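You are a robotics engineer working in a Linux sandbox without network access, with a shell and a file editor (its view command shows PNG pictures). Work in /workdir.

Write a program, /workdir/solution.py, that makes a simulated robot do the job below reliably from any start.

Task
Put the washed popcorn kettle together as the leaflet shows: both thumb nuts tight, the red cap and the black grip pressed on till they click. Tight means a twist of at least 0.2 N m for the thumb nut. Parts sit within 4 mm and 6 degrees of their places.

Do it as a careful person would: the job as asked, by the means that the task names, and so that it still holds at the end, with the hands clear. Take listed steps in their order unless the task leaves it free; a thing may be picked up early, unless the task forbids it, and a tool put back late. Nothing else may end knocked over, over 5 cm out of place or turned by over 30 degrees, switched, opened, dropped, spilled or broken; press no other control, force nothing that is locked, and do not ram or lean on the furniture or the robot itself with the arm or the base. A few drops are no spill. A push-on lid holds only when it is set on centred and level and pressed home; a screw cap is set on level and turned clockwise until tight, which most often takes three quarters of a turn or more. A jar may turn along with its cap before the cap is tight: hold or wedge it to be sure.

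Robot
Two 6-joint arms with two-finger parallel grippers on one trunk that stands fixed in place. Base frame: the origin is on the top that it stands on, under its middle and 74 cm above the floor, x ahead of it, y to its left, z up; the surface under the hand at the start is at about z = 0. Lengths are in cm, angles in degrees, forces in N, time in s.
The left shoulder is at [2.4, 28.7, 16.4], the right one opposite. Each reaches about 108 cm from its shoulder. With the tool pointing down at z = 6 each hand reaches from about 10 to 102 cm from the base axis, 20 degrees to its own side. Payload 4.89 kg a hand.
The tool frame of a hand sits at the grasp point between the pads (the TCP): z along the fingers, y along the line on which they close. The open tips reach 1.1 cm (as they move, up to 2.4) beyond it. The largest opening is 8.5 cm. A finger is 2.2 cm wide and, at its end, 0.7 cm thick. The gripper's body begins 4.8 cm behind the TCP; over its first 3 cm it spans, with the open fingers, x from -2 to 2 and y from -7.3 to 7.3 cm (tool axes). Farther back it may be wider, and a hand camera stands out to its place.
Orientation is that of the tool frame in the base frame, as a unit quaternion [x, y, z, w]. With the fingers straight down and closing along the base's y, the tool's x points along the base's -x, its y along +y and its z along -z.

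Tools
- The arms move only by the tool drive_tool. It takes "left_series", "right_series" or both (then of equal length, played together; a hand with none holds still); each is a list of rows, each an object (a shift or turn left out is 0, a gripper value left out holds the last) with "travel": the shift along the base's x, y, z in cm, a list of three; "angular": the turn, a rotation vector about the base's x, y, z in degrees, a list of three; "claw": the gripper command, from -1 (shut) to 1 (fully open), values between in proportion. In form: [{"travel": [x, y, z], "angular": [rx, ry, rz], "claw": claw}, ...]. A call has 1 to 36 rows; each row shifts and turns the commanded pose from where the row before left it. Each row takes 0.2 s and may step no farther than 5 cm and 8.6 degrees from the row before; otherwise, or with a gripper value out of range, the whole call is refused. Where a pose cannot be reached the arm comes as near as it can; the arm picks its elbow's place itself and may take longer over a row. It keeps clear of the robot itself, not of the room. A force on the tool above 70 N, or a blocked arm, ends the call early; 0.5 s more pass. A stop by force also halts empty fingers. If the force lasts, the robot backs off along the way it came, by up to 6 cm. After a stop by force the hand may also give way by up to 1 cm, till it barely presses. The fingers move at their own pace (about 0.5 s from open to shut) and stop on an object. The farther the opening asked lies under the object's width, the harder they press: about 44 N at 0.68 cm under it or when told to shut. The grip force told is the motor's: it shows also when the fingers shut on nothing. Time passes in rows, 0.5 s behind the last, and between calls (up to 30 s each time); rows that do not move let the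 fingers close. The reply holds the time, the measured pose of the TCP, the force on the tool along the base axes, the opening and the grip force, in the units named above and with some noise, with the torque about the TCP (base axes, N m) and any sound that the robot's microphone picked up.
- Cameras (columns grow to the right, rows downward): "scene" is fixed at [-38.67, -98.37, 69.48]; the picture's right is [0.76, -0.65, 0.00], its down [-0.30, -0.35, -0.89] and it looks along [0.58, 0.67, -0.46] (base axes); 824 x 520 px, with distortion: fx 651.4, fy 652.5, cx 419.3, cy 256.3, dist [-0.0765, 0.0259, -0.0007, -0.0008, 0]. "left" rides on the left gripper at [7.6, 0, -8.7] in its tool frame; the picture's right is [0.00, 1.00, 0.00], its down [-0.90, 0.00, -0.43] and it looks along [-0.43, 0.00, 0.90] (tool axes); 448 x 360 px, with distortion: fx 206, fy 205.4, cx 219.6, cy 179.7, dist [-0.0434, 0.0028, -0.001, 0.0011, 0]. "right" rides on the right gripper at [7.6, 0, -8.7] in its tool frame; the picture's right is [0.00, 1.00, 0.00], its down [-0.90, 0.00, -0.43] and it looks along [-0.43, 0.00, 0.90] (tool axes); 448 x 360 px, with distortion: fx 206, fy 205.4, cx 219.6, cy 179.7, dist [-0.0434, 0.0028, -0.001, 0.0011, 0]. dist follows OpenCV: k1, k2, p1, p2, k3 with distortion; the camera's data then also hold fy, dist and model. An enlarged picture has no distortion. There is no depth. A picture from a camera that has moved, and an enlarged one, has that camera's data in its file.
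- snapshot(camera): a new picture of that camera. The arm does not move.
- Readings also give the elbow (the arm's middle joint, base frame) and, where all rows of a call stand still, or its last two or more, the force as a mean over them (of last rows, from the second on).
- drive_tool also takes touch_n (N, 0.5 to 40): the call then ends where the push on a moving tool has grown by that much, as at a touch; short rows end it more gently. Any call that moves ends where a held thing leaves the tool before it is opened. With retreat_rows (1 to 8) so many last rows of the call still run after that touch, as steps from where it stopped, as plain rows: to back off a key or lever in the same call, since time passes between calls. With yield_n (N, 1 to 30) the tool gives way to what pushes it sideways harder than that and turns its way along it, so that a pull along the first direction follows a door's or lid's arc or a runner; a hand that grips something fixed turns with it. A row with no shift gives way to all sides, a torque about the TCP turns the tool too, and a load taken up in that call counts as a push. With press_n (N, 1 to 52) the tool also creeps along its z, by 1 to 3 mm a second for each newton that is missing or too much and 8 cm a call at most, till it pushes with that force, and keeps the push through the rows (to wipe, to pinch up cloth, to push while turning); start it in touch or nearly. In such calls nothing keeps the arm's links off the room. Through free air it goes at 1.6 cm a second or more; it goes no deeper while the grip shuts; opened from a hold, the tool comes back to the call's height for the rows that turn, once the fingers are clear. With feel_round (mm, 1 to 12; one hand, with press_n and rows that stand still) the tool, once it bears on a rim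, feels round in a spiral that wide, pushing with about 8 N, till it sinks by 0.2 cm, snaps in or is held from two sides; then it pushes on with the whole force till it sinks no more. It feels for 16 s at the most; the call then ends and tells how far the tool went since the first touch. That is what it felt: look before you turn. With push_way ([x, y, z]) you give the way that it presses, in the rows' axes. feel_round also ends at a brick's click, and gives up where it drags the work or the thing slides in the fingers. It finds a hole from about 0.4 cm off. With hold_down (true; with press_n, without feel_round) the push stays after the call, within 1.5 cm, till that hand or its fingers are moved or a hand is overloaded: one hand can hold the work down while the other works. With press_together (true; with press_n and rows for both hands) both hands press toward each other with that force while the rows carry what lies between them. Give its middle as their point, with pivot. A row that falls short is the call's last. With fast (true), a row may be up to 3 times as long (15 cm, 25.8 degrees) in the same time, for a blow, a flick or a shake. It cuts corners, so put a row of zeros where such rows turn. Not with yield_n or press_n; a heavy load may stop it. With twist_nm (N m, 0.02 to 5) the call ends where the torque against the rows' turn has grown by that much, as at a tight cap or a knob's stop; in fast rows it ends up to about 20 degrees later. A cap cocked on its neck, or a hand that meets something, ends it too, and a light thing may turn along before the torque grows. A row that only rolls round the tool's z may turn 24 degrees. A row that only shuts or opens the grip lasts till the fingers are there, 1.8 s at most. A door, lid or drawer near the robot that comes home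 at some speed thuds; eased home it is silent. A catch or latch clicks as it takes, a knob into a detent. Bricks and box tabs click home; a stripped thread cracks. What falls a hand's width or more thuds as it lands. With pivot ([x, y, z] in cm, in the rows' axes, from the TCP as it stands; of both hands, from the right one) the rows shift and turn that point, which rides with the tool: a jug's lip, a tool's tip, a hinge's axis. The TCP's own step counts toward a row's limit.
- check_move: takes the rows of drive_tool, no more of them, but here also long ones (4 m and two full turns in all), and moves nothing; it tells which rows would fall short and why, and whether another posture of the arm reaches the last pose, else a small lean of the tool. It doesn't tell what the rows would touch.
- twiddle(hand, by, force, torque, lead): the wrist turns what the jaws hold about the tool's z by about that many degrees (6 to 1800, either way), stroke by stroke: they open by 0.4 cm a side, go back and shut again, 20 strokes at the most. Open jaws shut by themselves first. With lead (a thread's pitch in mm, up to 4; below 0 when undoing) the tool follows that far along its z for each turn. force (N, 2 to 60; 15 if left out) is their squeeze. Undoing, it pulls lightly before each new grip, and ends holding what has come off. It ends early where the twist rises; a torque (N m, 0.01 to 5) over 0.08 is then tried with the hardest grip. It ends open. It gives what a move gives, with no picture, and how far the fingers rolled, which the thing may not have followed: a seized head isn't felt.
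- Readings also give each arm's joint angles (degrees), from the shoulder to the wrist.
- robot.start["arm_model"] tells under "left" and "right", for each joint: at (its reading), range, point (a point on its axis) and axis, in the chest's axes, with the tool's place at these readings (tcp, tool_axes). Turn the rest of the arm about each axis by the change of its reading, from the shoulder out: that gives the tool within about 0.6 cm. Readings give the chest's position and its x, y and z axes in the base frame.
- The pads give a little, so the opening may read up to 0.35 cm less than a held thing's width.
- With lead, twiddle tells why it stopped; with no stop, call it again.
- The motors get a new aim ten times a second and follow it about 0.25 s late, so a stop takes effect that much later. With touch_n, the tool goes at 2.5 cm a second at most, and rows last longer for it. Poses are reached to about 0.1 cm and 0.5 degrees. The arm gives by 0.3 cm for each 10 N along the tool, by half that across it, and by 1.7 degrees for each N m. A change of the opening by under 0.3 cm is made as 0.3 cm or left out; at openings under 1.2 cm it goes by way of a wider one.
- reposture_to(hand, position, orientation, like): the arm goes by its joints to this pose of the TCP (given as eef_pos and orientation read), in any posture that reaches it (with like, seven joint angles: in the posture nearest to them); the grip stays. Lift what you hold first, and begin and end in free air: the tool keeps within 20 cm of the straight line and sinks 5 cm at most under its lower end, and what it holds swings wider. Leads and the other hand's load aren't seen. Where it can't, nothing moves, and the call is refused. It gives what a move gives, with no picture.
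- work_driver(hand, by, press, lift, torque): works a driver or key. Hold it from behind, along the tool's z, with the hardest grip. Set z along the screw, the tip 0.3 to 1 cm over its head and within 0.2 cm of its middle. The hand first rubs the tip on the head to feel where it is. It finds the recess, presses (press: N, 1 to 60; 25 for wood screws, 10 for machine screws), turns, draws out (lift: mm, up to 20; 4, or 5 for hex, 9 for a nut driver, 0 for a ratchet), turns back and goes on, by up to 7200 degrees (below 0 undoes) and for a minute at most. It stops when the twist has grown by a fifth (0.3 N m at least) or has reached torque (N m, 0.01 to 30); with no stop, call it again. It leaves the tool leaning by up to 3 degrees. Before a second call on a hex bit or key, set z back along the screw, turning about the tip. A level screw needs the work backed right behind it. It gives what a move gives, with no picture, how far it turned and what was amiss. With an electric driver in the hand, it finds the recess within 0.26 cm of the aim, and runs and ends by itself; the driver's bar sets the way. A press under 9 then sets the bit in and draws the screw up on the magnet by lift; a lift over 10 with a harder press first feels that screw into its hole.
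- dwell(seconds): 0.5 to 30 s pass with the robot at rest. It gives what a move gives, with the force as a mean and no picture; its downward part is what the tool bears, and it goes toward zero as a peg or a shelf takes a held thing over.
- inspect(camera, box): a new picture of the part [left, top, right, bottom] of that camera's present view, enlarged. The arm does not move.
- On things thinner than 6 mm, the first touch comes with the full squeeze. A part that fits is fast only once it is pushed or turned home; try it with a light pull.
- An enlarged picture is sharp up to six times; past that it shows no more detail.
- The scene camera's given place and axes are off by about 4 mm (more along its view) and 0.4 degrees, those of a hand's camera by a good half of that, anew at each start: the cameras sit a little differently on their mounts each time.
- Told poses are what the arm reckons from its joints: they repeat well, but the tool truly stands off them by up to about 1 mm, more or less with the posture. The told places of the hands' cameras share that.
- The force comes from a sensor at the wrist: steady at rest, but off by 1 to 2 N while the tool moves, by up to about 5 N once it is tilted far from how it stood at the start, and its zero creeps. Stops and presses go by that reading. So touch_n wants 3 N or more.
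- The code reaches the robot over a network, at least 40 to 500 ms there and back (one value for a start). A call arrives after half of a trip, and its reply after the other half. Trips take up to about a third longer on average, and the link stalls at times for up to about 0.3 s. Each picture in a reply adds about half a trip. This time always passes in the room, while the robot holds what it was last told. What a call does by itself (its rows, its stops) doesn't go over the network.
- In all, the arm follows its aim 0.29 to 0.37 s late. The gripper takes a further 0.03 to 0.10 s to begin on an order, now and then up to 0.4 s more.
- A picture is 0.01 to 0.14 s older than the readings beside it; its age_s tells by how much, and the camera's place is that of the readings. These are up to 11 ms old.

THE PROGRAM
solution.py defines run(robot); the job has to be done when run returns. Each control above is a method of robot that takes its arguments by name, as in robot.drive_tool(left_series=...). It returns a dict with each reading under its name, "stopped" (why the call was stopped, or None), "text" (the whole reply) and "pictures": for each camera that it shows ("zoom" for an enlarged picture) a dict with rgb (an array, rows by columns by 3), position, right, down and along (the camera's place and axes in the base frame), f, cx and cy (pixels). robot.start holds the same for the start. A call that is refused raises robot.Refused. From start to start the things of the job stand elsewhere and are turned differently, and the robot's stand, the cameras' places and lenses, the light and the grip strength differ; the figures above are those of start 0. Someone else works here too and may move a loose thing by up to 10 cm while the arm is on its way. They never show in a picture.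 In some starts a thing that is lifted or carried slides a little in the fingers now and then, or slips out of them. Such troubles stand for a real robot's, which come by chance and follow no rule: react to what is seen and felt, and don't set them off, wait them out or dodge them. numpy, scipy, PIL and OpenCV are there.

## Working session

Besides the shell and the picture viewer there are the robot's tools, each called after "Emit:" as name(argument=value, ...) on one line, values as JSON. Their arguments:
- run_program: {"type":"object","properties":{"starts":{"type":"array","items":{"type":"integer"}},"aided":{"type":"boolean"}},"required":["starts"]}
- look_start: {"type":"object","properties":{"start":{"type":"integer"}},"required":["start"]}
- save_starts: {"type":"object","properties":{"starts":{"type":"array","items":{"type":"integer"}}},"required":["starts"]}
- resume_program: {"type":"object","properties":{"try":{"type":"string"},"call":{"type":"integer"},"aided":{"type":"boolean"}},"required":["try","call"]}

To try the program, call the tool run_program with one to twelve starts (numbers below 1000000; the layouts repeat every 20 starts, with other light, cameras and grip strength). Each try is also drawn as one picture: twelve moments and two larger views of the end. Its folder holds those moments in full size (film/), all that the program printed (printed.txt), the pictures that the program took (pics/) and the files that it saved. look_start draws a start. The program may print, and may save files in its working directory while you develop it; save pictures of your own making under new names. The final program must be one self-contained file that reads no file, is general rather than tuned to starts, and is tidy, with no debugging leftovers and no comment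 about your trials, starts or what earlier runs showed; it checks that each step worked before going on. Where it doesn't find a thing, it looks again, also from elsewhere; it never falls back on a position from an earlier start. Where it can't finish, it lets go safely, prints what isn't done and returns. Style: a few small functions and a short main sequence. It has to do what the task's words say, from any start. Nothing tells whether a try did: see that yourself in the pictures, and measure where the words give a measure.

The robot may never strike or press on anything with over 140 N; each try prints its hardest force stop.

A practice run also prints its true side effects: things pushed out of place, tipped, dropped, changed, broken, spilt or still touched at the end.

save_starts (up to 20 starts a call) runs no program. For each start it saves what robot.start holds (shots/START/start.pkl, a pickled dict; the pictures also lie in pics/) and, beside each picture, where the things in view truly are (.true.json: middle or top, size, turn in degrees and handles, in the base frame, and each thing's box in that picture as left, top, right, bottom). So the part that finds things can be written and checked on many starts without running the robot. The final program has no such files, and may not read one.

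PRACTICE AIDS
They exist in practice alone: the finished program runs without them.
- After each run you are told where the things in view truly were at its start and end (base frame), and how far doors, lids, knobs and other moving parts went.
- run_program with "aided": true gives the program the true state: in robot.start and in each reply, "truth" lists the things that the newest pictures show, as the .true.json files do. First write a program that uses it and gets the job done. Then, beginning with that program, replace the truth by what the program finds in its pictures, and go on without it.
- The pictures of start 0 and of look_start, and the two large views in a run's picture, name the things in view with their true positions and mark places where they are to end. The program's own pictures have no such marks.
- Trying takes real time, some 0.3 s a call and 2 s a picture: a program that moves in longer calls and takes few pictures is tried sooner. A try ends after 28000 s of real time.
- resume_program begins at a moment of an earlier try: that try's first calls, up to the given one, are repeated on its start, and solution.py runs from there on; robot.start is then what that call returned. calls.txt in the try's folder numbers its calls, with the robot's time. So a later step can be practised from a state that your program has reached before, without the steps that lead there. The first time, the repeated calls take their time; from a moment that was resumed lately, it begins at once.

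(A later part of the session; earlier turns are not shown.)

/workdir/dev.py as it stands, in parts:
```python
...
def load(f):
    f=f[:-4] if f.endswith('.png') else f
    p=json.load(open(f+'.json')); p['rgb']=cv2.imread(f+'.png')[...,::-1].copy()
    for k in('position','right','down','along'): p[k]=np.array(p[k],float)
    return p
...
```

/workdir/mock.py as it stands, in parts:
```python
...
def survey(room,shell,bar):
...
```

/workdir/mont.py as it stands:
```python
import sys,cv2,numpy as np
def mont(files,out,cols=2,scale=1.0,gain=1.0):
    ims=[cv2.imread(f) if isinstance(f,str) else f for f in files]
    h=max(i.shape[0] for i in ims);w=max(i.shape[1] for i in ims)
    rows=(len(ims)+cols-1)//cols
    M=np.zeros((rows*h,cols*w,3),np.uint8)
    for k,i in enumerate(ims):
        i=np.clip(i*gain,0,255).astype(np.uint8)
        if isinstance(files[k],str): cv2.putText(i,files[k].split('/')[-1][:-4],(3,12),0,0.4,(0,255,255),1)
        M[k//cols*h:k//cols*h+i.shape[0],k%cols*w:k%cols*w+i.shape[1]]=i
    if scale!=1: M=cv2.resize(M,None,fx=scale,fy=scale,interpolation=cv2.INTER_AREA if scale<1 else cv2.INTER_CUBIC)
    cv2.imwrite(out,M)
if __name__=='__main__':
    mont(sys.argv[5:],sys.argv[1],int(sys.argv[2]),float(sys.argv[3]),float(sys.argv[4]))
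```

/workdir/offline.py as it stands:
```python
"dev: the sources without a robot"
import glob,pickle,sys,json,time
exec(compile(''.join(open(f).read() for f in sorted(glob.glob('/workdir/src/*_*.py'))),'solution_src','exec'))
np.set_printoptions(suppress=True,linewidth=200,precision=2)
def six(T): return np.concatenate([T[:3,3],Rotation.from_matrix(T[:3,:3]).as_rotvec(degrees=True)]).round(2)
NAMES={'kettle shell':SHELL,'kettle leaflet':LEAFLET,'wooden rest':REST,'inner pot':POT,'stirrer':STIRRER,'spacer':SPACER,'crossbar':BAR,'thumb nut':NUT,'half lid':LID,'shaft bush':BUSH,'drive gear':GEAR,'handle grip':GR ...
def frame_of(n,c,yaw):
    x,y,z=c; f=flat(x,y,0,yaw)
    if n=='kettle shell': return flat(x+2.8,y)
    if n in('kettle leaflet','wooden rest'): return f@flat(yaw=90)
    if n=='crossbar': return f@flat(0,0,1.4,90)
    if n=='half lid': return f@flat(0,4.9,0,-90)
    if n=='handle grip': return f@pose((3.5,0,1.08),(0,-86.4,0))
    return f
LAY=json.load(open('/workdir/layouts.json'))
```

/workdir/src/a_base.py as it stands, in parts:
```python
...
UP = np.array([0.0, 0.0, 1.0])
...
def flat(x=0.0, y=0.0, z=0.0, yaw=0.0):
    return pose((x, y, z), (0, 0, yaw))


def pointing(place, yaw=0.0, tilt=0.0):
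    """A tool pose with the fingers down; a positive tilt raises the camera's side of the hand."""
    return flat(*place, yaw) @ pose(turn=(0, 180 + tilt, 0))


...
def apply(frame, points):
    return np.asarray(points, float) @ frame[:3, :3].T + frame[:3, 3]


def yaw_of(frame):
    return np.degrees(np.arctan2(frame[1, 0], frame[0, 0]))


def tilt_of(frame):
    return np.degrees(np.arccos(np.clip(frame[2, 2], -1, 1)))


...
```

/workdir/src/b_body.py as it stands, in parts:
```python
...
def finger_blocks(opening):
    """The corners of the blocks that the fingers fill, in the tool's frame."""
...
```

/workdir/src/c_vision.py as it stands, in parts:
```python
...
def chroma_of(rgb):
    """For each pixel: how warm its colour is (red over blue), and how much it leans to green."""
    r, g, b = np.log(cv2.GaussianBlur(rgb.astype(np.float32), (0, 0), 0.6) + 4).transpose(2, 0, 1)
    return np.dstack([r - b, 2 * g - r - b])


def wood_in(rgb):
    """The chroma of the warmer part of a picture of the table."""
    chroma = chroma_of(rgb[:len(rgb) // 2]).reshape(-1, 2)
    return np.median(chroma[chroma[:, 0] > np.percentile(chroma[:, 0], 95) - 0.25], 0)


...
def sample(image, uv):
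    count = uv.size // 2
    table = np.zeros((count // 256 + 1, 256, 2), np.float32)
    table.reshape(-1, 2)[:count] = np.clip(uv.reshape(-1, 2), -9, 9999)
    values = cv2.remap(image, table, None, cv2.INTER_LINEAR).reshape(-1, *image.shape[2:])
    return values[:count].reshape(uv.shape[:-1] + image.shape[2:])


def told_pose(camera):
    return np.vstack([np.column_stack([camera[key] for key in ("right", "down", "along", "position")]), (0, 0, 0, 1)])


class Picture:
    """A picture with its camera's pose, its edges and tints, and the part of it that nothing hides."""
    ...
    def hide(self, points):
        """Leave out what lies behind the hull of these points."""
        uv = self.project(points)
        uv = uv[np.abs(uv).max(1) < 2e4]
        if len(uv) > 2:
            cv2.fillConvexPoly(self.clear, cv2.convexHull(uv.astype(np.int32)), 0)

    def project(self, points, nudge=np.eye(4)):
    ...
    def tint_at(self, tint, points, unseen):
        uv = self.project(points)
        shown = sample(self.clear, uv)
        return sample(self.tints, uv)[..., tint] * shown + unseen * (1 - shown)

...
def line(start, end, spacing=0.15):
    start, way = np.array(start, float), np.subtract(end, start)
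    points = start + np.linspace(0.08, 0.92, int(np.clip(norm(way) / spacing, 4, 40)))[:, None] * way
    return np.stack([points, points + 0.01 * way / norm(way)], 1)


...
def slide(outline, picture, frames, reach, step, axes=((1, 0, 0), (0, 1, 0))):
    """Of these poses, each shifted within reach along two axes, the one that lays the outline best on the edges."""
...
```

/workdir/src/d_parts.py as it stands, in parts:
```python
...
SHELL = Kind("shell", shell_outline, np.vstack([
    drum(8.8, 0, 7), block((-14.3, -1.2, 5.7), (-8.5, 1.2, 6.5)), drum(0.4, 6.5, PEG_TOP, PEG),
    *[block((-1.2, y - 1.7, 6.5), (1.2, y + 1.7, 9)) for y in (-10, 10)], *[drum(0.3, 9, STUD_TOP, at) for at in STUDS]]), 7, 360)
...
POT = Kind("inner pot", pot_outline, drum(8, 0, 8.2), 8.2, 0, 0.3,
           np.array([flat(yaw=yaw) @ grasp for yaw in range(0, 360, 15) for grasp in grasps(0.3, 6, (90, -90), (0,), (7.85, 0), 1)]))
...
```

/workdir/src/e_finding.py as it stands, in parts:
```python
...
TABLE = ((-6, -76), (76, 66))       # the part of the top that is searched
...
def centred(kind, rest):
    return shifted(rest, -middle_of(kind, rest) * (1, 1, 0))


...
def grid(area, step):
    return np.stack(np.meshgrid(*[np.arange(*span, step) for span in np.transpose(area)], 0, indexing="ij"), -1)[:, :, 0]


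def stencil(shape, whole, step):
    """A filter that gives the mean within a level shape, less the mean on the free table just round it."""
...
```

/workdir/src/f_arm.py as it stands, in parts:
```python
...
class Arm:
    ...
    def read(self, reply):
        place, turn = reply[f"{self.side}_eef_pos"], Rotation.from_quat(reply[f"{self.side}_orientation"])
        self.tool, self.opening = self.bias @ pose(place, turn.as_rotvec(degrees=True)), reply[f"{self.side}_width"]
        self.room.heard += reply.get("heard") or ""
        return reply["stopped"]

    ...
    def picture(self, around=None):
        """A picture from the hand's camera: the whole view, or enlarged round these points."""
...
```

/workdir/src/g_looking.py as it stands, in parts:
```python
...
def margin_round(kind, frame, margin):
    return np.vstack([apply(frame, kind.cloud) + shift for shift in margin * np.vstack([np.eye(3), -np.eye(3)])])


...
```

```bash
cd /workdir; python3 - <<'E'
import json
L=json.load(open('layouts.json'))
print(type(L), len(L))
k=list(L)[0] if isinstance(L,dict) else 0
print(L[k])
E
ls shots | head -50; ls shots/0 shots/0/pics 2>/dev/null; cat mock.py
```

```text
<class 'dict'> 20
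[{'name': 'inner pot', 'c': [54.0, 12.7, 4.1], 'yaw': -177.0}, {'name': 'stirrer', 'c': [29.0, -25.0, 6.3], 'yaw': -65.0}, {'name': 'crossbar', 'c': [46.3, -32.7, 1.7], 'yaw': -91.0}, {'name': 'spacer', 'c': [34.2, -45.7, 0.8], 'yaw': 179.0}, {'name': 'half lid', 'c': [21.1, 32.3, 1.5], 'yaw': -81.0}, {'name': 'spacer', 'c': [17.4, -18.5, 0.8], 'yaw': 4.0}, {'name': 'half lid', 'c': [36.2, 25.0, 1.5], 'yaw': -83.0}, {'name': 'shaft bush', 'c': [36.5, -39.2, 0.7], 'yaw': 169.0}, {'name': 'drive gear', 'c': [35.5, 45.9, 0.8], 'yaw': 143.0}, {'name': 'thumb nut', 'c': [26.9, -37.7, 0.8], 'yaw': -99.0}, {'name': 'shaft cap', 'c': [28.6, -46.0, 0.9], 'yaw': 119.0}, {'name': 'handle grip', 'c': [15.3, 5.6, 1.3], 'yaw': 49.0}, {'name': 'kettle leaflet', 'c': [62.4, -26.1, 13.3], 'yaw': -92.0}, {'name': 'wooden rest', 'c': [46.3, -32.7, 0.7], 'yaw': -91.0}, {'name': 'kettle shell', 'c': [32.2, -2.0, 6.2], 'yaw': -90.0}, {'name': 'thumb nut', 'c': [9.9, -32.0, 0.8], 'yaw': -21.0}]
0
1
10
11
12
13
14
15
16
17
18
19
2
3
4
5
6
7
8
9
shots/0:
pics
start.pkl

shots/0/pics:
000_left.json
000_left.png
000_left.true.json
000_right.json
000_right.png
000_right.true.json
000_scene.json
000_scene.png
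000_scene.true.json
"dev: kinematic dry run"
exec(open('/workdir/offline.py').read())
class Mock:
    class Refused(Exception): pass
    def __init__(s):
        s.T={'left':pointing((54,15.3,36.3)),'right':pointing((58.7,-41.8,29.5))}; s.w={'left':8.52,'right':8.52}; s.t=0
        p=pickle.load(open('/workdir/runs/007_start21/survey.pkl','rb'))[0]['pictures']; s.start=dict(s.rep(),pictures=p)
    def rep(s,**k):
        r=dict(stopped=None,text='every row is in reach'); r.update(k)
        for a,T in s.T.items(): r.update({a+'_eef_pos':T[:3,3],a+'_orientation':Rotation.from_matrix(T[:3,:3]).as_quat(),a+'_width':s.w[a]})
        return r
    def check_move(s,**k):
        assert len(list(k.values())[0])<=36; return s.rep()
    def drive_tool(s,**k):
        for a in s.T:
            for row in k.get(a+'_series',[]):
                s.t+=.2
                if 'claw' in row: s.w[a]=4.26*(row['claw']+1)
                else:
                    assert norm(row['travel'])<=5 and norm(row['angular'])<=8.6
                    s.T[a]=stepped(s.T[a],np.array(row['travel']),row['angular'])
        s.t+=.8
        return s.rep(heard='snap' if 'press_n' in k else None)
    def twiddle(s,hand,**k): s.T[hand]=raised(s.T[hand],-.55); return s.rep(stopped='torque asked for')
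def look_closely(arm,thing): return True
def has_slid(arm): return False
def close_on(arm,thing,tool):
    arm.move(tool); arm.jaws(thing.kind.width); arm.part,arm.hold=thing,inv(arm.tool)@thing.pose
    LOG.append('%s:%s%d/%d'%(thing.kind.name.split()[-1][:4],arm.side[0],180-tilt_of(tool),180-tilt_of(inv(arm.hold)))); return True
def lower(arm,place,seat): arm.move(place@inv(arm.hold)); return True
def sink(arm,h): arm.move(raised(arm.aim,h+.6-arm.aim[2,3])); return .6
_travel=Arm.travel
def travel(s,*a):
    t=time.time()
    try: _travel(s,*a)
    except NoWay: LOG.append('NOWAY(%s %s %.0fs)'%(s.side,a[0][:3,3].round(),time.time()-t)); raise
Arm.travel=travel
def find(room,things,views=OVERVIEWS):
    for side,tool in views:
        with suppress(NoWay): next(a for a in room.arms if a.side==side).travel(tool)
def survey(room,shell,bar):
    for a in room.arms: a.move(raised(a.aim,max(42-a.aim[2,3],0)))
    for a in room.arms: a.travel(a.park)
    for t in LAYOUT:
        if t['name']=='wooden rest': room.things.append(Thing(REST))
        for th in room.things:
            if th.pose is None and th.kind is NAMES.get(t['name']):
                th.pose=th.home=frame_of(t['name'],t['c'],rng.uniform(0,360) if th.kind is GRIP else t['yaw']); break
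    room.wall=shell.pose[1,3]+64
    find(room,[])
    for a in room.arms[::-1]:
        for yaw in (0,90,-90,180):
            with suppress(NoWay): a.travel(pointing((*shell.pose[:2,3],17),yaw))
if __name__=='__main__':
  for n in sys.argv[1:]:
    LAYOUT=LAY[str(int(n)%20)]; LOG=[]; rng=np.random.default_rng(int(n)); t0=time.time(); r=Mock(); run(r)
    print(n,'cpu %.0f robot %.0f'%(time.time()-t0,r.t),' '.join(LOG),flush=True)
```

```bash
cd /workdir; cat > devs.py <<'E'
"dev: survey data"
exec(open('/workdir/offline.py').read())
from mont import mont
LM=np.array([[0,-.9026,-.4305,7.6],[1,0,0,0],[0,-.4305,.9026,-8.7],[0,0,0,1]])
def surveys(sel=None):
    for f in sorted(glob.glob('/workdir/runs/00[78]_start*/survey.pkl'),key=lambda f:f.split('start')[1]):
        n=int(f.split('start')[1].split('/')[0])
        if sel and n not in sel: continue
        D=pickle.load(open(f,'rb')); pics=[]; wood={}
        for d in D[1:]:
            side,p=list(d['pictures'].items())[0]; T=told_pose(p)
            if side not in wood: wood[side]=wood_in(p['rgb'])
            tool=T@inv(LM); pic=Picture(p,T,wood[side])
            for b in finger_blocks(8.52): pic.hide(apply(tool,b))
            pic.truth=d['truth']; pic.tool=tool; pic.side=side; pics.append(pic)
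        yield n,pics,D[0]
E
python3 - <<'E'
exec(open('/workdir/devs.py').read())
for k,L in LAY.items():
    g=lambda n:[t for t in L if t['name']==n][0]
    print(k,'shell',g('kettle shell')['c'][:2],'leaflet',g('kettle leaflet')['c'][:2],g('kettle leaflet')['yaw'],'pot',g('inner pot')['c'][:2],'bar',g('crossbar')['c'][:2],'stir',g('stirrer')['c'][:2])
n,pics,d0=next(surveys())
for p in pics: print(p.side,p.tool[:3,3].round(),'yaw',round(yaw_of(p.tool@inv(pointing((0,0,0))))),'lean',round(180-tilt_of(p.tool)))
print(d0.keys())
mont_files=[]
E
python3 mont.py /tmp/m.png 3 1 1 runs/023_start6[012]/pics/008_left.png runs/023_start6[012]/pics/014_right.png runs/023_start60/pics/037_right.png runs/023_start61/pics/03[56]_right.png runs/023_start62/pics/03?_right.png
```

```text
0 shell [32.2, -2.0] leaflet [62.4, -26.1] -92.0 pot [54.0, 12.7] bar [46.3, -32.7] stir [29.0, -25.0]
1 shell [32.2, -7.0] leaflet [63.9, -34.0] -90.0 pot [54.5, 17.1] bar [46.2, -32.3] stir [29.0, -30.0]
2 shell [32.2, 3.0] leaflet [63.3, -30.0] -92.0 pot [53.8, 26.6] bar [44.9, -22.3] stir [24.5, -26.9]
3 shell [32.2, 3.0] leaflet [62.5, -26.8] -95.0 pot [57.3, 24.3] bar [43.1, -25.6] stir [23.9, -18.9]
4 shell [32.2, -7.0] leaflet [63.9, -34.0] -90.0 pot [54.1, 20.8] bar [48.5, -36.2] stir [21.6, -35.1]
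5 shell [27.2, -2.0] leaflet [59.7, -24.8] -90.0 pot [55.8, 8.1] bar [40.3, -29.9] stir [22.0, -41.2]
6 shell [32.2, -7.0] leaflet [64.3, -38.5] -89.0 pot [61.8, 17.5] bar [43.9, -36.0] stir [26.0, -34.1]
7 shell [32.2, 3.0] leaflet [63.2, -16.6] -89.0 pot [59.1, 24.4] bar [45.4, -28.2] stir [22.6, -18.4]
8 shell [32.2, 3.0] leaflet [63.8, -27.1] -88.0 pot [48.5, 30.1] bar [40.9, -22.3] stir [21.4, -31.9]
9 shell [32.2, 3.0] leaflet [63.9, -24.0] -90.0 pot [57.2, 29.1] bar [42.7, -27.2] stir [26.1, -21.1]
10 shell [32.2, -7.0] leaflet [64.2, -33.3] -91.0 pot [55.3, 20.6] bar [46.5, -32.4] stir [29.6, -30.8]
11 shell [32.2, 3.0] leaflet [61.7, -19.8] -82.0 pot [59.0, 28.5] bar [42.8, -24.7] stir [22.0, -18.9]
12 shell [32.2, 3.0] leaflet [63.2, -24.4] -92.0 pot [56.6, 25.3] bar [44.8, -22.7] stir [19.4, -20.2]
13 shell [32.2, -7.0] leaflet [62.1, -29.3] -95.0 pot [62.8, 13.2] bar [45.5, -34.0] stir [29.2, -31.1]
14 shell [27.2, -7.0] leaflet [59.1, -39.8] -92.0 pot [49.9, 8.7] bar [43.4, -32.9] stir [26.2, -31.2]
15 shell [32.2, 3.0] leaflet [63.8, -26.7] -90.0 pot [51.5, 27.2] bar [47.0, -24.3] stir [30.6, -25.8]
16 shell [32.2, 3.0] leaflet [64.2, -25.0] -88.0 pot [50.9, 29.6] bar [45.5, -24.0] stir [31.1, -22.8]
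17 shell [32.2, 3.0] leaflet [63.9, -24.0] -90.0 pot [47.6, 31.3] bar [45.5, -24.0] stir [26.1, -20.1]
18 shell [32.2, 3.0] leaflet [63.0, -25.4] -89.0 pot [48.9, 24.6] bar [46.9, -25.1] stir [24.1, -23.3]
19 shell [32.2, -2.0] leaflet [63.6, -34.2] -90.0 pot [58.2, 18.6] bar [46.1, -30.4] stir [26.3, -26.2]
right [ 40. -38.  38.] yaw 0 lean 25
right [ 38. -28.  24.] yaw 0 lean 50
right [ 42. -16.  36.] yaw 0 lean 25
right [ 56. -16.  40.] yaw 0 lean 25
right [ 56. -42.  40.] yaw 0 lean 25
left [40. 38. 38.] yaw 0 lean 25
left [38. 28. 24.] yaw 0 lean 50
left [42. 16. 36.] yaw 0 lean 25
left [56. 16. 40.] yaw 0 lean 25
left [56. 42. 40.] yaw 0 lean 25
dict_keys(['stopped', 'text', 't', 'left_eef_pos', 'left_orientation', 'left_force', 'left_wrist_torque', 'left_width', 'left_grip_force', 'left_joint angles', 'left_elbow', 'right_eef_pos', 'right_orientation', 'right_force', 'right_wrist_torque', 'right_width', 'right_grip_force', 'right_joint angles', 'right_elbow', 'chest position', 'chest axes', 'truth', 'pictures', 'arm_model'])
```

View /tmp/m.png

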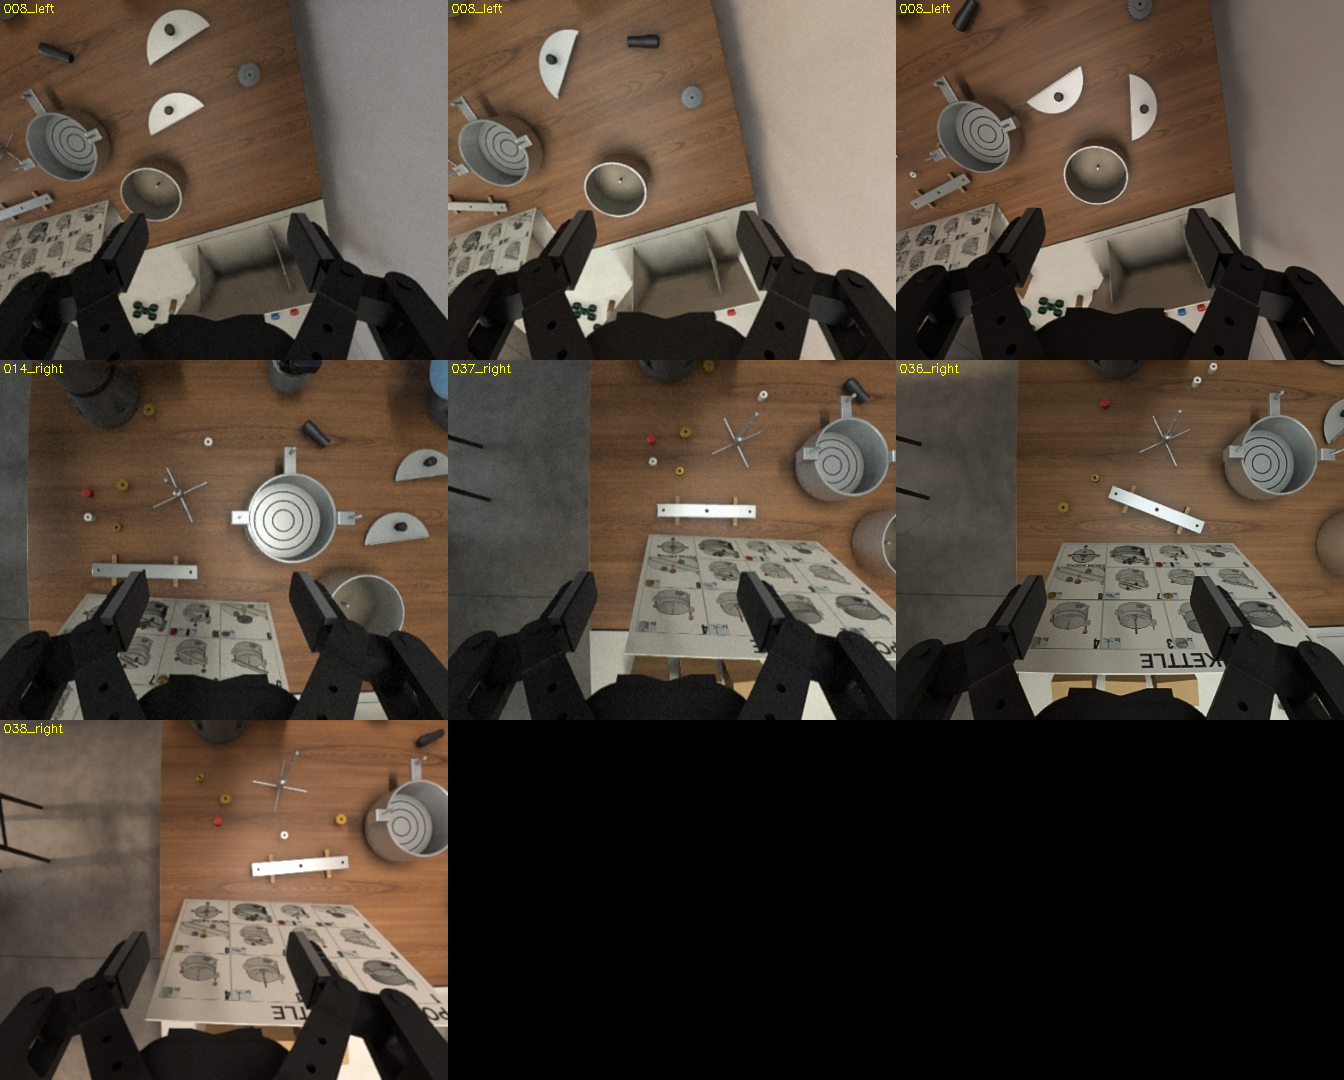

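```bash
cd /workdir; cat > /tmp/t1.py <<'E'
exec(open('/workdir/devs.py').read())
def scores_of(kind,picture,tint=None):
    rest = centred(kind, kind.rests[0])
    points, level = apply(rest, kind.cloud), apply(rest, (0, 0, kind.level))[2]
    size = norm(points[:, :2], axis=1).max()
    step = np.clip(size / 25, 0.25, 0.7)
    places = grid(TABLE, step)
    tinted = picture.tint_at(kind.tint, places + level * UP, 0.4)
    sc=cv2.filter2D(tinted,-1,stencil(points[np.abs(points[:, 2] - level) < 2.2][:,:2],points[:,:2],step))
    return places,sc
for n,pics,d0 in surveys():
    L=LAY[str(n%20)]; g=lambda m:[t for t in L if t['name']==m][0]
    out=[]
    for i in (2,5,7,8):
        p=pics[i]; p.hide(margin_round(SHELL,frame_of('kettle shell',g('kettle shell')['c'],0),.2))
        pl,sc=scores_of(POT,p); d=norm(pl[...,:2]-g('inner pot')['c'][:2],axis=2)
        out.append('%.2f/%.2f'%(sc[d<1].max(),sc[d>8].max()))
    e=[]
    for i in (5,9):
        f=slide(lambda eye:[line((5,0,0),(55,0,0))],pics[i],[flat(y=60)],20,0.25,((0,1,0),(0,0,0)))
        e.append(round(f[1,3]-g('kettle shell')['c'][1],2))
    print(n,out,e)
E
python3 /tmp/t1.py; python3 - <<'E'
import pickle
D=pickle.load(open('/workdir/runs/015_start49/parts.pkl','rb'))
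print(type(D), len(D)); 
x=D[0] if isinstance(D,list) else D
print(type(x), x.keys() if hasattr(x,'keys') else [type(y) for y in x])
E
```

```text
20 ['0.33/0.43', '0.18/0.46', '0.80/0.39', '0.85/0.37'] [np.float64(59.75), np.float64(60.0)]
21 ['0.34/0.36', '0.22/0.44', '0.66/0.32', '0.83/0.45'] [np.float64(60.0), np.float64(60.0)]
22 ['0.32/0.41', '0.52/0.51', '0.52/0.41', '0.85/0.40'] [np.float64(60.0), np.float64(60.0)]
23 ['0.23/0.40', '0.32/0.52', '0.48/0.48', '0.84/0.35'] [np.float64(60.5), np.float64(60.5)]
24 ['0.47/0.48', '0.29/0.40', '0.66/0.39', '0.81/0.44'] [np.float64(60.0), np.float64(60.0)]
25 ['0.20/0.46', '0.09/0.43', '0.49/0.41', '0.72/0.51'] [np.float64(59.75), np.float64(59.5)]
26 ['0.06/0.43', '0.06/0.48', '0.25/0.38', '0.67/0.39'] [np.float64(60.0), np.float64(64.0)]
27 ['0.18/0.36', '0.32/0.50', '0.45/0.39', '0.80/0.41'] [np.float64(59.75), np.float64(59.75)]
28 ['0.30/0.43', '0.74/0.50', '0.58/0.51', '0.85/0.39'] [np.float64(60.0), np.float64(60.0)]
29 ['0.17/0.39', '0.48/0.49', '0.32/0.39', '0.80/0.38'] [np.float64(59.75), np.float64(59.75)]
30 ['0.37/0.45', '0.23/0.47', '0.59/0.38', '0.78/0.41'] [np.float64(60.0), np.float64(60.0)]
31 ['0.12/0.40', '0.36/0.49', '0.27/0.48', '0.69/0.41'] [np.float64(59.75), np.float64(59.75)]
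32 ['0.20/0.38', '0.31/0.50', '0.33/0.54', '0.73/0.38'] [np.float64(60.0), np.float64(60.0)]
33 ['-0.00/0.42', '0.02/0.48', '0.29/0.37', '0.81/0.37'] [np.float64(60.0), np.float64(60.0)]
34 ['0.45/0.54', '0.32/0.42', '0.61/0.39', '0.72/0.47'] [np.float64(60.75), np.float64(60.75)]
35 ['0.37/0.40', '0.65/0.50', '0.60/0.46', '0.90/0.39'] [np.float64(59.5), np.float64(59.5)]
36 ['0.29/0.41', '0.76/0.50', '0.57/0.36', '0.89/0.39'] [np.float64(60.0), np.float64(60.0)]
37 ['0.17/0.40', '0.76/0.49', '0.54/0.45', '0.80/0.37'] [np.float64(59.75), np.float64(59.75)]
38 ['0.46/0.42', '0.64/0.49', '0.77/0.45', '0.96/0.38'] [np.float64(59.5), np.float64(59.5)]
39 ['0.19/0.42', '0.15/0.46', '0.56/0.36', '0.89/0.44'] [np.float64(60.0), np.float64(60.25)]Traceback (most recent call last):
  File "<stdin>", line 2, in <module>
FileNotFoundError: [Errno 2] No such file or directory: '/workdir/runs/015_start49/parts.pkl'
```

```bash
cd /workdir; grep -n "pot\|leaflet\|TROUBLE" runs/023_start60/printed.txt runs/023_start62/printed.txt; find runs -name "*.pkl" | head -50; cat > /tmp/t2.py <<'E'
exec(open('/workdir/devs.py').read())
def load(path,wood=None):
    d=json.load(open(path+'.json')); d['rgb']=cv2.imread(path+'.png')[...,::-1].copy(); return d
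print(json.load(open('/workdir/runs/023_start60/pics/008_left.json')))
def prof(p):
    places=grid(((10,35),(50,80)),0.5)
    w=np.median(sample(chroma_of(p.data['rgb']),p.project(places))[...,0],0)
    return places[0,:,1],w
for n,pics,d0 in surveys():
    L=LAY[str(n%20)]; ky=[t for t in L if t['name']=='kettle shell'][0]['c'][1]
    o=[]
    for i in (5,9):
        y,w=prof(pics[i]); dw=w[2:]-w[:-2]; k=dw.argmin(); o.append((float(y[k+1]-ky),round(float(dw[k]),2),round(float(dw[np.abs(np.arange(len(dw))-k)>3].min()),2)))
    print(n,o)
E
python3 /tmp/t2.py
```

```text
runs/023_start60/printed.txt:4: 13   19    see r leaflet 0.37 at [ 17.24 -71.22   0.  ] yaw -89.8 d [0.14 0.55] 0.2 
runs/023_start60/printed.txt:5: 14   19    see r leaflet 0.14 at [ -4.81 -71.34   0.  ] yaw -89.6 d [1.19 0.44] 0.4 
runs/023_start60/printed.txt:29: 32   38    see r leaflet 0.53 at [ 63.16 -25.08   0.  ] yaw -6.3 d [ 0.59 -1.27] -1.3 true-c [ 2.7 -1.4  0.1] yaw -92.0 tilt 0
runs/023_start60/printed.txt:30: 33   38    see r leaflet 0.43 at [ 40.06 -71.43   0.  ] yaw -89.9 d [1.26 0.34] 0.1 
runs/023_start60/printed.txt:32: 39   45    see r leaflet 0.46 at [ -4.65 -71.24   0.  ] yaw -89.7 d [1.35 0.54] 0.3 
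runs/023_start60/printed.txt:33: 40   45    see r leaflet 0.47 at [ 15.18 -71.16   0.  ] yaw -89.8 d [-1.22  0.62] 0.2 
runs/023_start60/printed.txt:36: 49   60    see l leaflet 0.47 at [34.45 67.01  0.  ] yaw 89.9 d [ 1.25 -0.47] -0.1 
runs/023_start60/printed.txt:37: 50   60    see l leaflet 0.38 at [12.03 67.02  0.  ] yaw 90.0 d [ 1.23 -0.46] -0.0 
runs/023_start60/printed.txt:39: 56   67    see l leaflet 0.43 at [27.3  67.17  0.  ] yaw 89.9 d [ 1.1  -0.31] -0.1 
runs/023_start60/printed.txt:40: 57   67    see l leaflet 0.34 at [ 2.76 67.15  0.  ] yaw 90.1 d [-0.34 -0.33] 0.1 
runs/023_start60/printed.txt:41: 62   72    see l leaflet 0.53 at [13.59 67.11  0.  ] yaw 90.2 d [-0.71 -0.37] 0.2 
runs/023_start60/printed.txt:42: 67   79    see l leaflet 0.43 at [48.88 67.02  0.  ] yaw 89.9 d [ 0.98 -0.46] -0.1 
runs/023_start60/printed.txt:43: 68   79    see l leaflet 0.38 at [25.38 67.04  0.  ] yaw 89.9 d [-0.12 -0.44] -0.1 
runs/023_start60/printed.txt:44: 73   85    see l leaflet 0.35 at [-5.46  5.21  0.  ] yaw 86.5 d [-0.47  0.75] 1.5 
runs/023_start60/printed.txt:46: 80   99    see r leaflet 0.59 at [ 20.82 -71.1    0.  ] yaw -90.1 d [-1.18 -0.02] -0.1 true-c [41.6 41.5  0.1] yaw -92.0 tilt 0
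runs/023_start60/printed.txt:47: 81   99    see r leaflet 0.45 at [  1.05 -70.73   0.  ] yaw -92.6 d [1.45 0.35] -2.6 
runs/023_start60/printed.txt:48: 82   99    see r inner pot 0.07 at [-6.86 13.77  0.  ] yaw -0.0 d [-0.86 -1.11] -0.0 
runs/023_start60/printed.txt:49: 87  108    see r leaflet 0.58 at [ 15.27 -71.45   0.  ] yaw -89.9 d [-1.13  0.33] 0.1 true-c [47.1 41.9  0.1] yaw -92.0 tilt 0
runs/023_start60/printed.txt:50: 88  108    see r leaflet 0.23 at [ -4.81 -71.44   0.  ] yaw -90.1 d [1.19 0.34] -0.1 
runs/023_start60/printed.txt:51: 93  115    see r leaflet 0.36 at [ 15.2  -71.86   0.  ] yaw -90.2 d [0.2  0.62] -0.2 
runs/023_start60/printed.txt:52: 94  115    see r leaflet 0.39 at [5.17 7.68 0.  ] yaw -154.4 d [-0.38  1.16] 0.6 
runs/023_start60/printed.txt:53: 99  125    see r leaflet 0.54 at [ 62.42 -25.59   0.  ] yaw -2.4 d [-0.14 -1.09] 2.6 true-c [ 3.5 -0.7  0.1] yaw -92.0 tilt 0
runs/023_start60/printed.txt:54:100  125    see r leaflet 0.62 at [ 65.43 -46.22   0.  ] yaw 48.3 d [-0.11 -0.19] -1.7 true-c [-0.7 22.7  0.1] yaw -92.0 tilt 0
runs/023_start60/printed.txt:55:100  125   ! find Trouble not found: leaflet, inner pot
runs/023_start60/printed.txt:56:TROUBLE not found: leaflet, inner pot
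runs/023_start60/printed.txt:59:leaflet None
runs/023_start60/printed.txt:60:inner pot None
runs/023_start62/printed.txt:4: 13   18    see r leaflet 0.50 at [ 34.32 -65.82   0.  ] yaw -90.2 d [0.42 0.36] -0.2 
runs/023_start62/printed.txt:5: 14   18    see r leaflet 0.09 at [-5.69 44.12  0.  ] yaw 87.3 d [0.31 0.44] -2.7 
runs/023_start62/printed.txt:35: 35   31    see r leaflet 0.59 at [ 63.49 -29.78   0.  ] yaw -2.5 d [ 0.23 -1.08] 2.5 true-c [ 3.3 -0.4  0.1] yaw -92.0 tilt 0
runs/023_start62/printed.txt:36: 36   31    see r leaflet 0.41 at [ 45.91 -66.47   0.  ] yaw -90.1 d [-0.59  0.41] -0.1 
runs/023_start62/printed.txt:45: 47   40    see r leaflet 0.36 at [ -0.54 -66.04   0.  ] yaw -89.5 d [1.26 0.14] 0.5 
runs/023_start62/printed.txt:46: 48   40    see r leaflet 0.48 at [ 21.88 -65.95   0.  ] yaw -90.0 d [1.28 0.22] -0.0 
runs/023_start62/printed.txt:55: 61   53    see l leaflet 0.09 at [16.99 56.55  0.  ] yaw -78.3 d [ 0.59 -1.17] 11.7 
runs/023_start62/printed.txt:56: 62   53    see l leaflet 0.06 at [-7.63 56.56  0.  ] yaw -102.1 d [-1.63 -1.16] -12.1 
runs/023_start62/printed.txt:61: 70   60    see l leaflet 0.23 at [30.86 56.42  0.  ] yaw -79.6 d [-0.24 -1.3 ] 10.4 
runs/023_start62/printed.txt:62: 71   60    see l leaflet 0.28 at [ 9.08 56.93  0.  ] yaw -102.6 d [ 0.38 -0.79] -12.6 
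runs/023_start62/printed.txt:63: 72   60    see l inner pot 0.99 at [53.59 26.62  0.  ] yaw 0.0 d [ 0.07 -0.1 ] 0.0 true-c [ 0.2 -0.   0. ] yaw 84.0 tilt 0
runs/023_start62/printed.txt:64: 77   64    see l leaflet 0.26 at [16.56 56.52  0.  ] yaw -77.6 d [-0.54 -1.2 ] 12.4 
runs/023_start62/printed.txt:65: 78   64    see l leaflet 0.17 at [-7.24 56.42  0.  ] yaw -101.4 d [-1.94 -1.3 ] -11.4 
runs/023_start62/printed.txt:66: 83   69    see l leaflet 0.03 at [29.2 56.8  0. ] yaw -90.2 d [-1.2  -0.92] -0.2 
runs/023_start62/printed.txt:67: 84   69    see l leaflet 0.03 at [53.97 56.76  0.  ] yaw -90.5 d [ 1.17 -0.96] -0.5 
runs/023_start62/printed.txt:69: 95   86    see r leaflet 0.76 at [ 22.52 -65.46   0.  ] yaw -90.3 d [1.22 0.02] -0.3 true-c [40.8 32.   0.1] yaw -92.0 tilt 0
runs/023_start62/printed.txt:72:leaflet [ 22.52 -65.46   0.    -0.    -0.   -90.27]
runs/023_start62/printed.txt:73:inner pot [53.59 26.62  0.    0.    0.    0.05]
runs/023_start60/recs.pkl
runs/008_start34/survey.pkl
runs/007_start27/survey.pkl
runs/008_start35/survey.pkl
runs/007_start25/survey.pkl
runs/007_start22/survey.pkl
runs/007_start26/survey.pkl
runs/007_start23/survey.pkl
runs/008_start36/survey.pkl
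runs/022_start56/keep.pkl
runs/022_start56/state_cal.pkl
runs/023_start62/recs.pkl
runs/008_start38/survey.pkl
runs/018_start56/state_nut0on.pkl
runs/018_start56/state_bar.pkl
runs/008_start39/survey.pkl
runs/022_start42/keep.pkl
runs/022_start42/state_cal.pkl
runs/014_start45/right_cal.pkl
runs/014_start45/left_cal.pkl
runs/014_start45/right.pkl
runs/014_start45/left.pkl
runs/008_start33/survey.pkl
runs/008_start37/survey.pkl
runs/020_start56/state_bush.pkl
runs/008_start31/survey.pkl
runs/009_start0/probe.pkl
runs/023_start61/recs.pkl
runs/007_start20/survey.pkl
runs/022_start49/state_capon.pkl
runs/022_start49/keep.pkl
runs/022_start49/state_gear.pkl
runs/022_start49/state_cal.pkl
runs/022_start49/state_bush.pkl
runs/022_start49/state_cap.pkl
runs/008_start30/survey.pkl
runs/007_start24/survey.pkl
runs/008_start32/survey.pkl
runs/017_start56/state_bar.pkl
runs/017_start56/state_sp1.pkl
runs/017_start56/state_sp0.pkl
runs/012_start40/right.pkl
runs/012_start40/left.pkl
runs/016_start56/state_stir.pkl
runs/016_start56/state_pot.pkl
runs/016_start56/state_cal.pkl
runs/013_start40/right_cal.pkl
runs/013_start40/left_cal.pkl
runs/013_start40/right.pkl
runs/013_start40/left.pkl
{'position': [34.89, 38.56, 54.79], 'right': [0.3409, 0.9401, -0.0004], 'down': [0.8496, -0.3079, 0.4281], 'along': [0.4023, -0.1463, -0.9038], 'f': 206.0, 'cx': 219.6, 'cy': 179.7, 'fy': 205.4, 'dist': [-0.0434, 0.0028, -0.001, 0.0011, 0], 'model': 'radial', 'age_s': 0.042}
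20 [(60.0, -0.44, -0.0), (60.0, -0.44, -0.04)]
21 [(60.0, -0.46, -0.01), (60.0, -0.43, -0.04)]
22 [(60.0, -0.49, -0.01), (60.0, -0.49, -0.04)]
23 [(60.5, -0.49, -0.0), (60.5, -0.49, -0.09)]
24 [(60.0, -0.45, -0.01), (60.0, -0.43, -0.02)]
25 [(59.5, -0.47, -0.01), (59.5, -0.47, -0.04)]
26 [(60.0, -0.42, -0.04), (60.0, -0.41, -0.05)]
27 [(59.5, -0.48, -0.01), (60.0, -0.45, -0.01)]
28 [(60.0, -0.51, -0.02), (60.0, -0.49, -0.04)]
29 [(59.5, -0.46, -0.0), (60.0, -0.46, -0.02)]
30 [(60.0, -0.42, -0.01), (60.0, -0.45, -0.01)]
31 [(60.0, -0.44, -0.01), (60.0, -0.41, -0.02)]
32 [(60.0, -0.47, -0.01), (60.0, -0.44, -0.01)]
33 [(60.0, -0.44, -0.02), (60.0, -0.46, -0.02)]
34 [(60.5, -0.38, -0.02), (61.0, -0.41, -0.0)]
35 [(59.5, -0.53, -0.0), (59.5, -0.53, -0.01)]
36 [(60.0, -0.52, -0.01), (60.0, -0.52, -0.04)]
37 [(59.5, -0.39, -0.02), (59.5, -0.37, -0.06)]
38 [(59.5, -0.45, -0.01), (59.5, -0.4, -0.02)]
39 [(60.0, -0.48, -0.01), (60.0, -0.49, -0.02)]
```

```bash
cd /workdir; cat >> devs.py <<'E'
def load(path):
    d=json.load(open(path+'.json')); d['rgb']=cv2.imread(path+'.png')[...,::-1].copy(); return d
def wide(run):
    wood={}
    for f in sorted(glob.glob(run+'/pics/*_left.png')+glob.glob(run+'/pics/*_right.png')):
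        if '000_' in f: continue
        d=load(f[:-4]); side=f[:-4].split('_')[-1]; wood.setdefault(side,wood_in(d['rgb'])); T=told_pose(d)
        p=Picture(d,T,wood[side]); p.tool=T@inv(LM); p.side=side; p.name=f.split('/')[-1]; p.wood=wood[side]
        for b in finger_blocks(8.52): p.hide(apply(p.tool,b))
        yield p
E
cat > /tmp/t3.py <<'E'
exec(open('/workdir/devs.py').read())
ims=[]
for p in wide('runs/023_start60'):
    print(p.name,p.tool[:3,3].round(),p.wood,wood_in(p.data['rgb']))
    if p.side=='left':
        ims+=[p.data['rgb'],(p.tints[...,1:]*255*p.clear[...,None]).astype(np.uint8)]
ims=ims[:12]
cv2.imwrite('/tmp/m.png',np.vstack([np.hstack(ims[i:i+4]) for i in range(0,12,4)])[...,::-1])
E
python3 /tmp/t3.py
```

```text
008_left.png [42. 36. 46.] [0.6  0.02] [0.6  0.02]
014_right.png [ 42. -16.  36.] [0.64 0.04] [0.64 0.04]
037_right.png [ 56. -42.  40.] [0.64 0.04] [0.64 0.04]
046_right.png [ 38. -28.  24.] [0.64 0.04] [0.67 0.05]
058_left.png [42. 16. 36.] [0.6  0.02] [0.7  0.04]
067_left.png [44. 36. 38.] [0.6  0.02] [0.68 0.04]
074_left.png [38. 28. 24.] [0.6  0.02] [0.75 0.05]
080_left.png [56. 14. 36.] [0.6  0.02] [0.7  0.04]
087_left.png [30.  0. 26.] [0.6  0.02] [0.75 0.05]
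096_right.png [36. -8. 26.] [0.64 0.04] [0.66 0.05]
104_right.png [ 40. -48.  28.] [0.64 0.04] [0.62 0.04]
111_right.png [ 30. -66.  28.] [0.64 0.04] [0.59 0.03]
118_right.png [ 50. -20.  32.] [0.64 0.04] [0.64 0.04]
```

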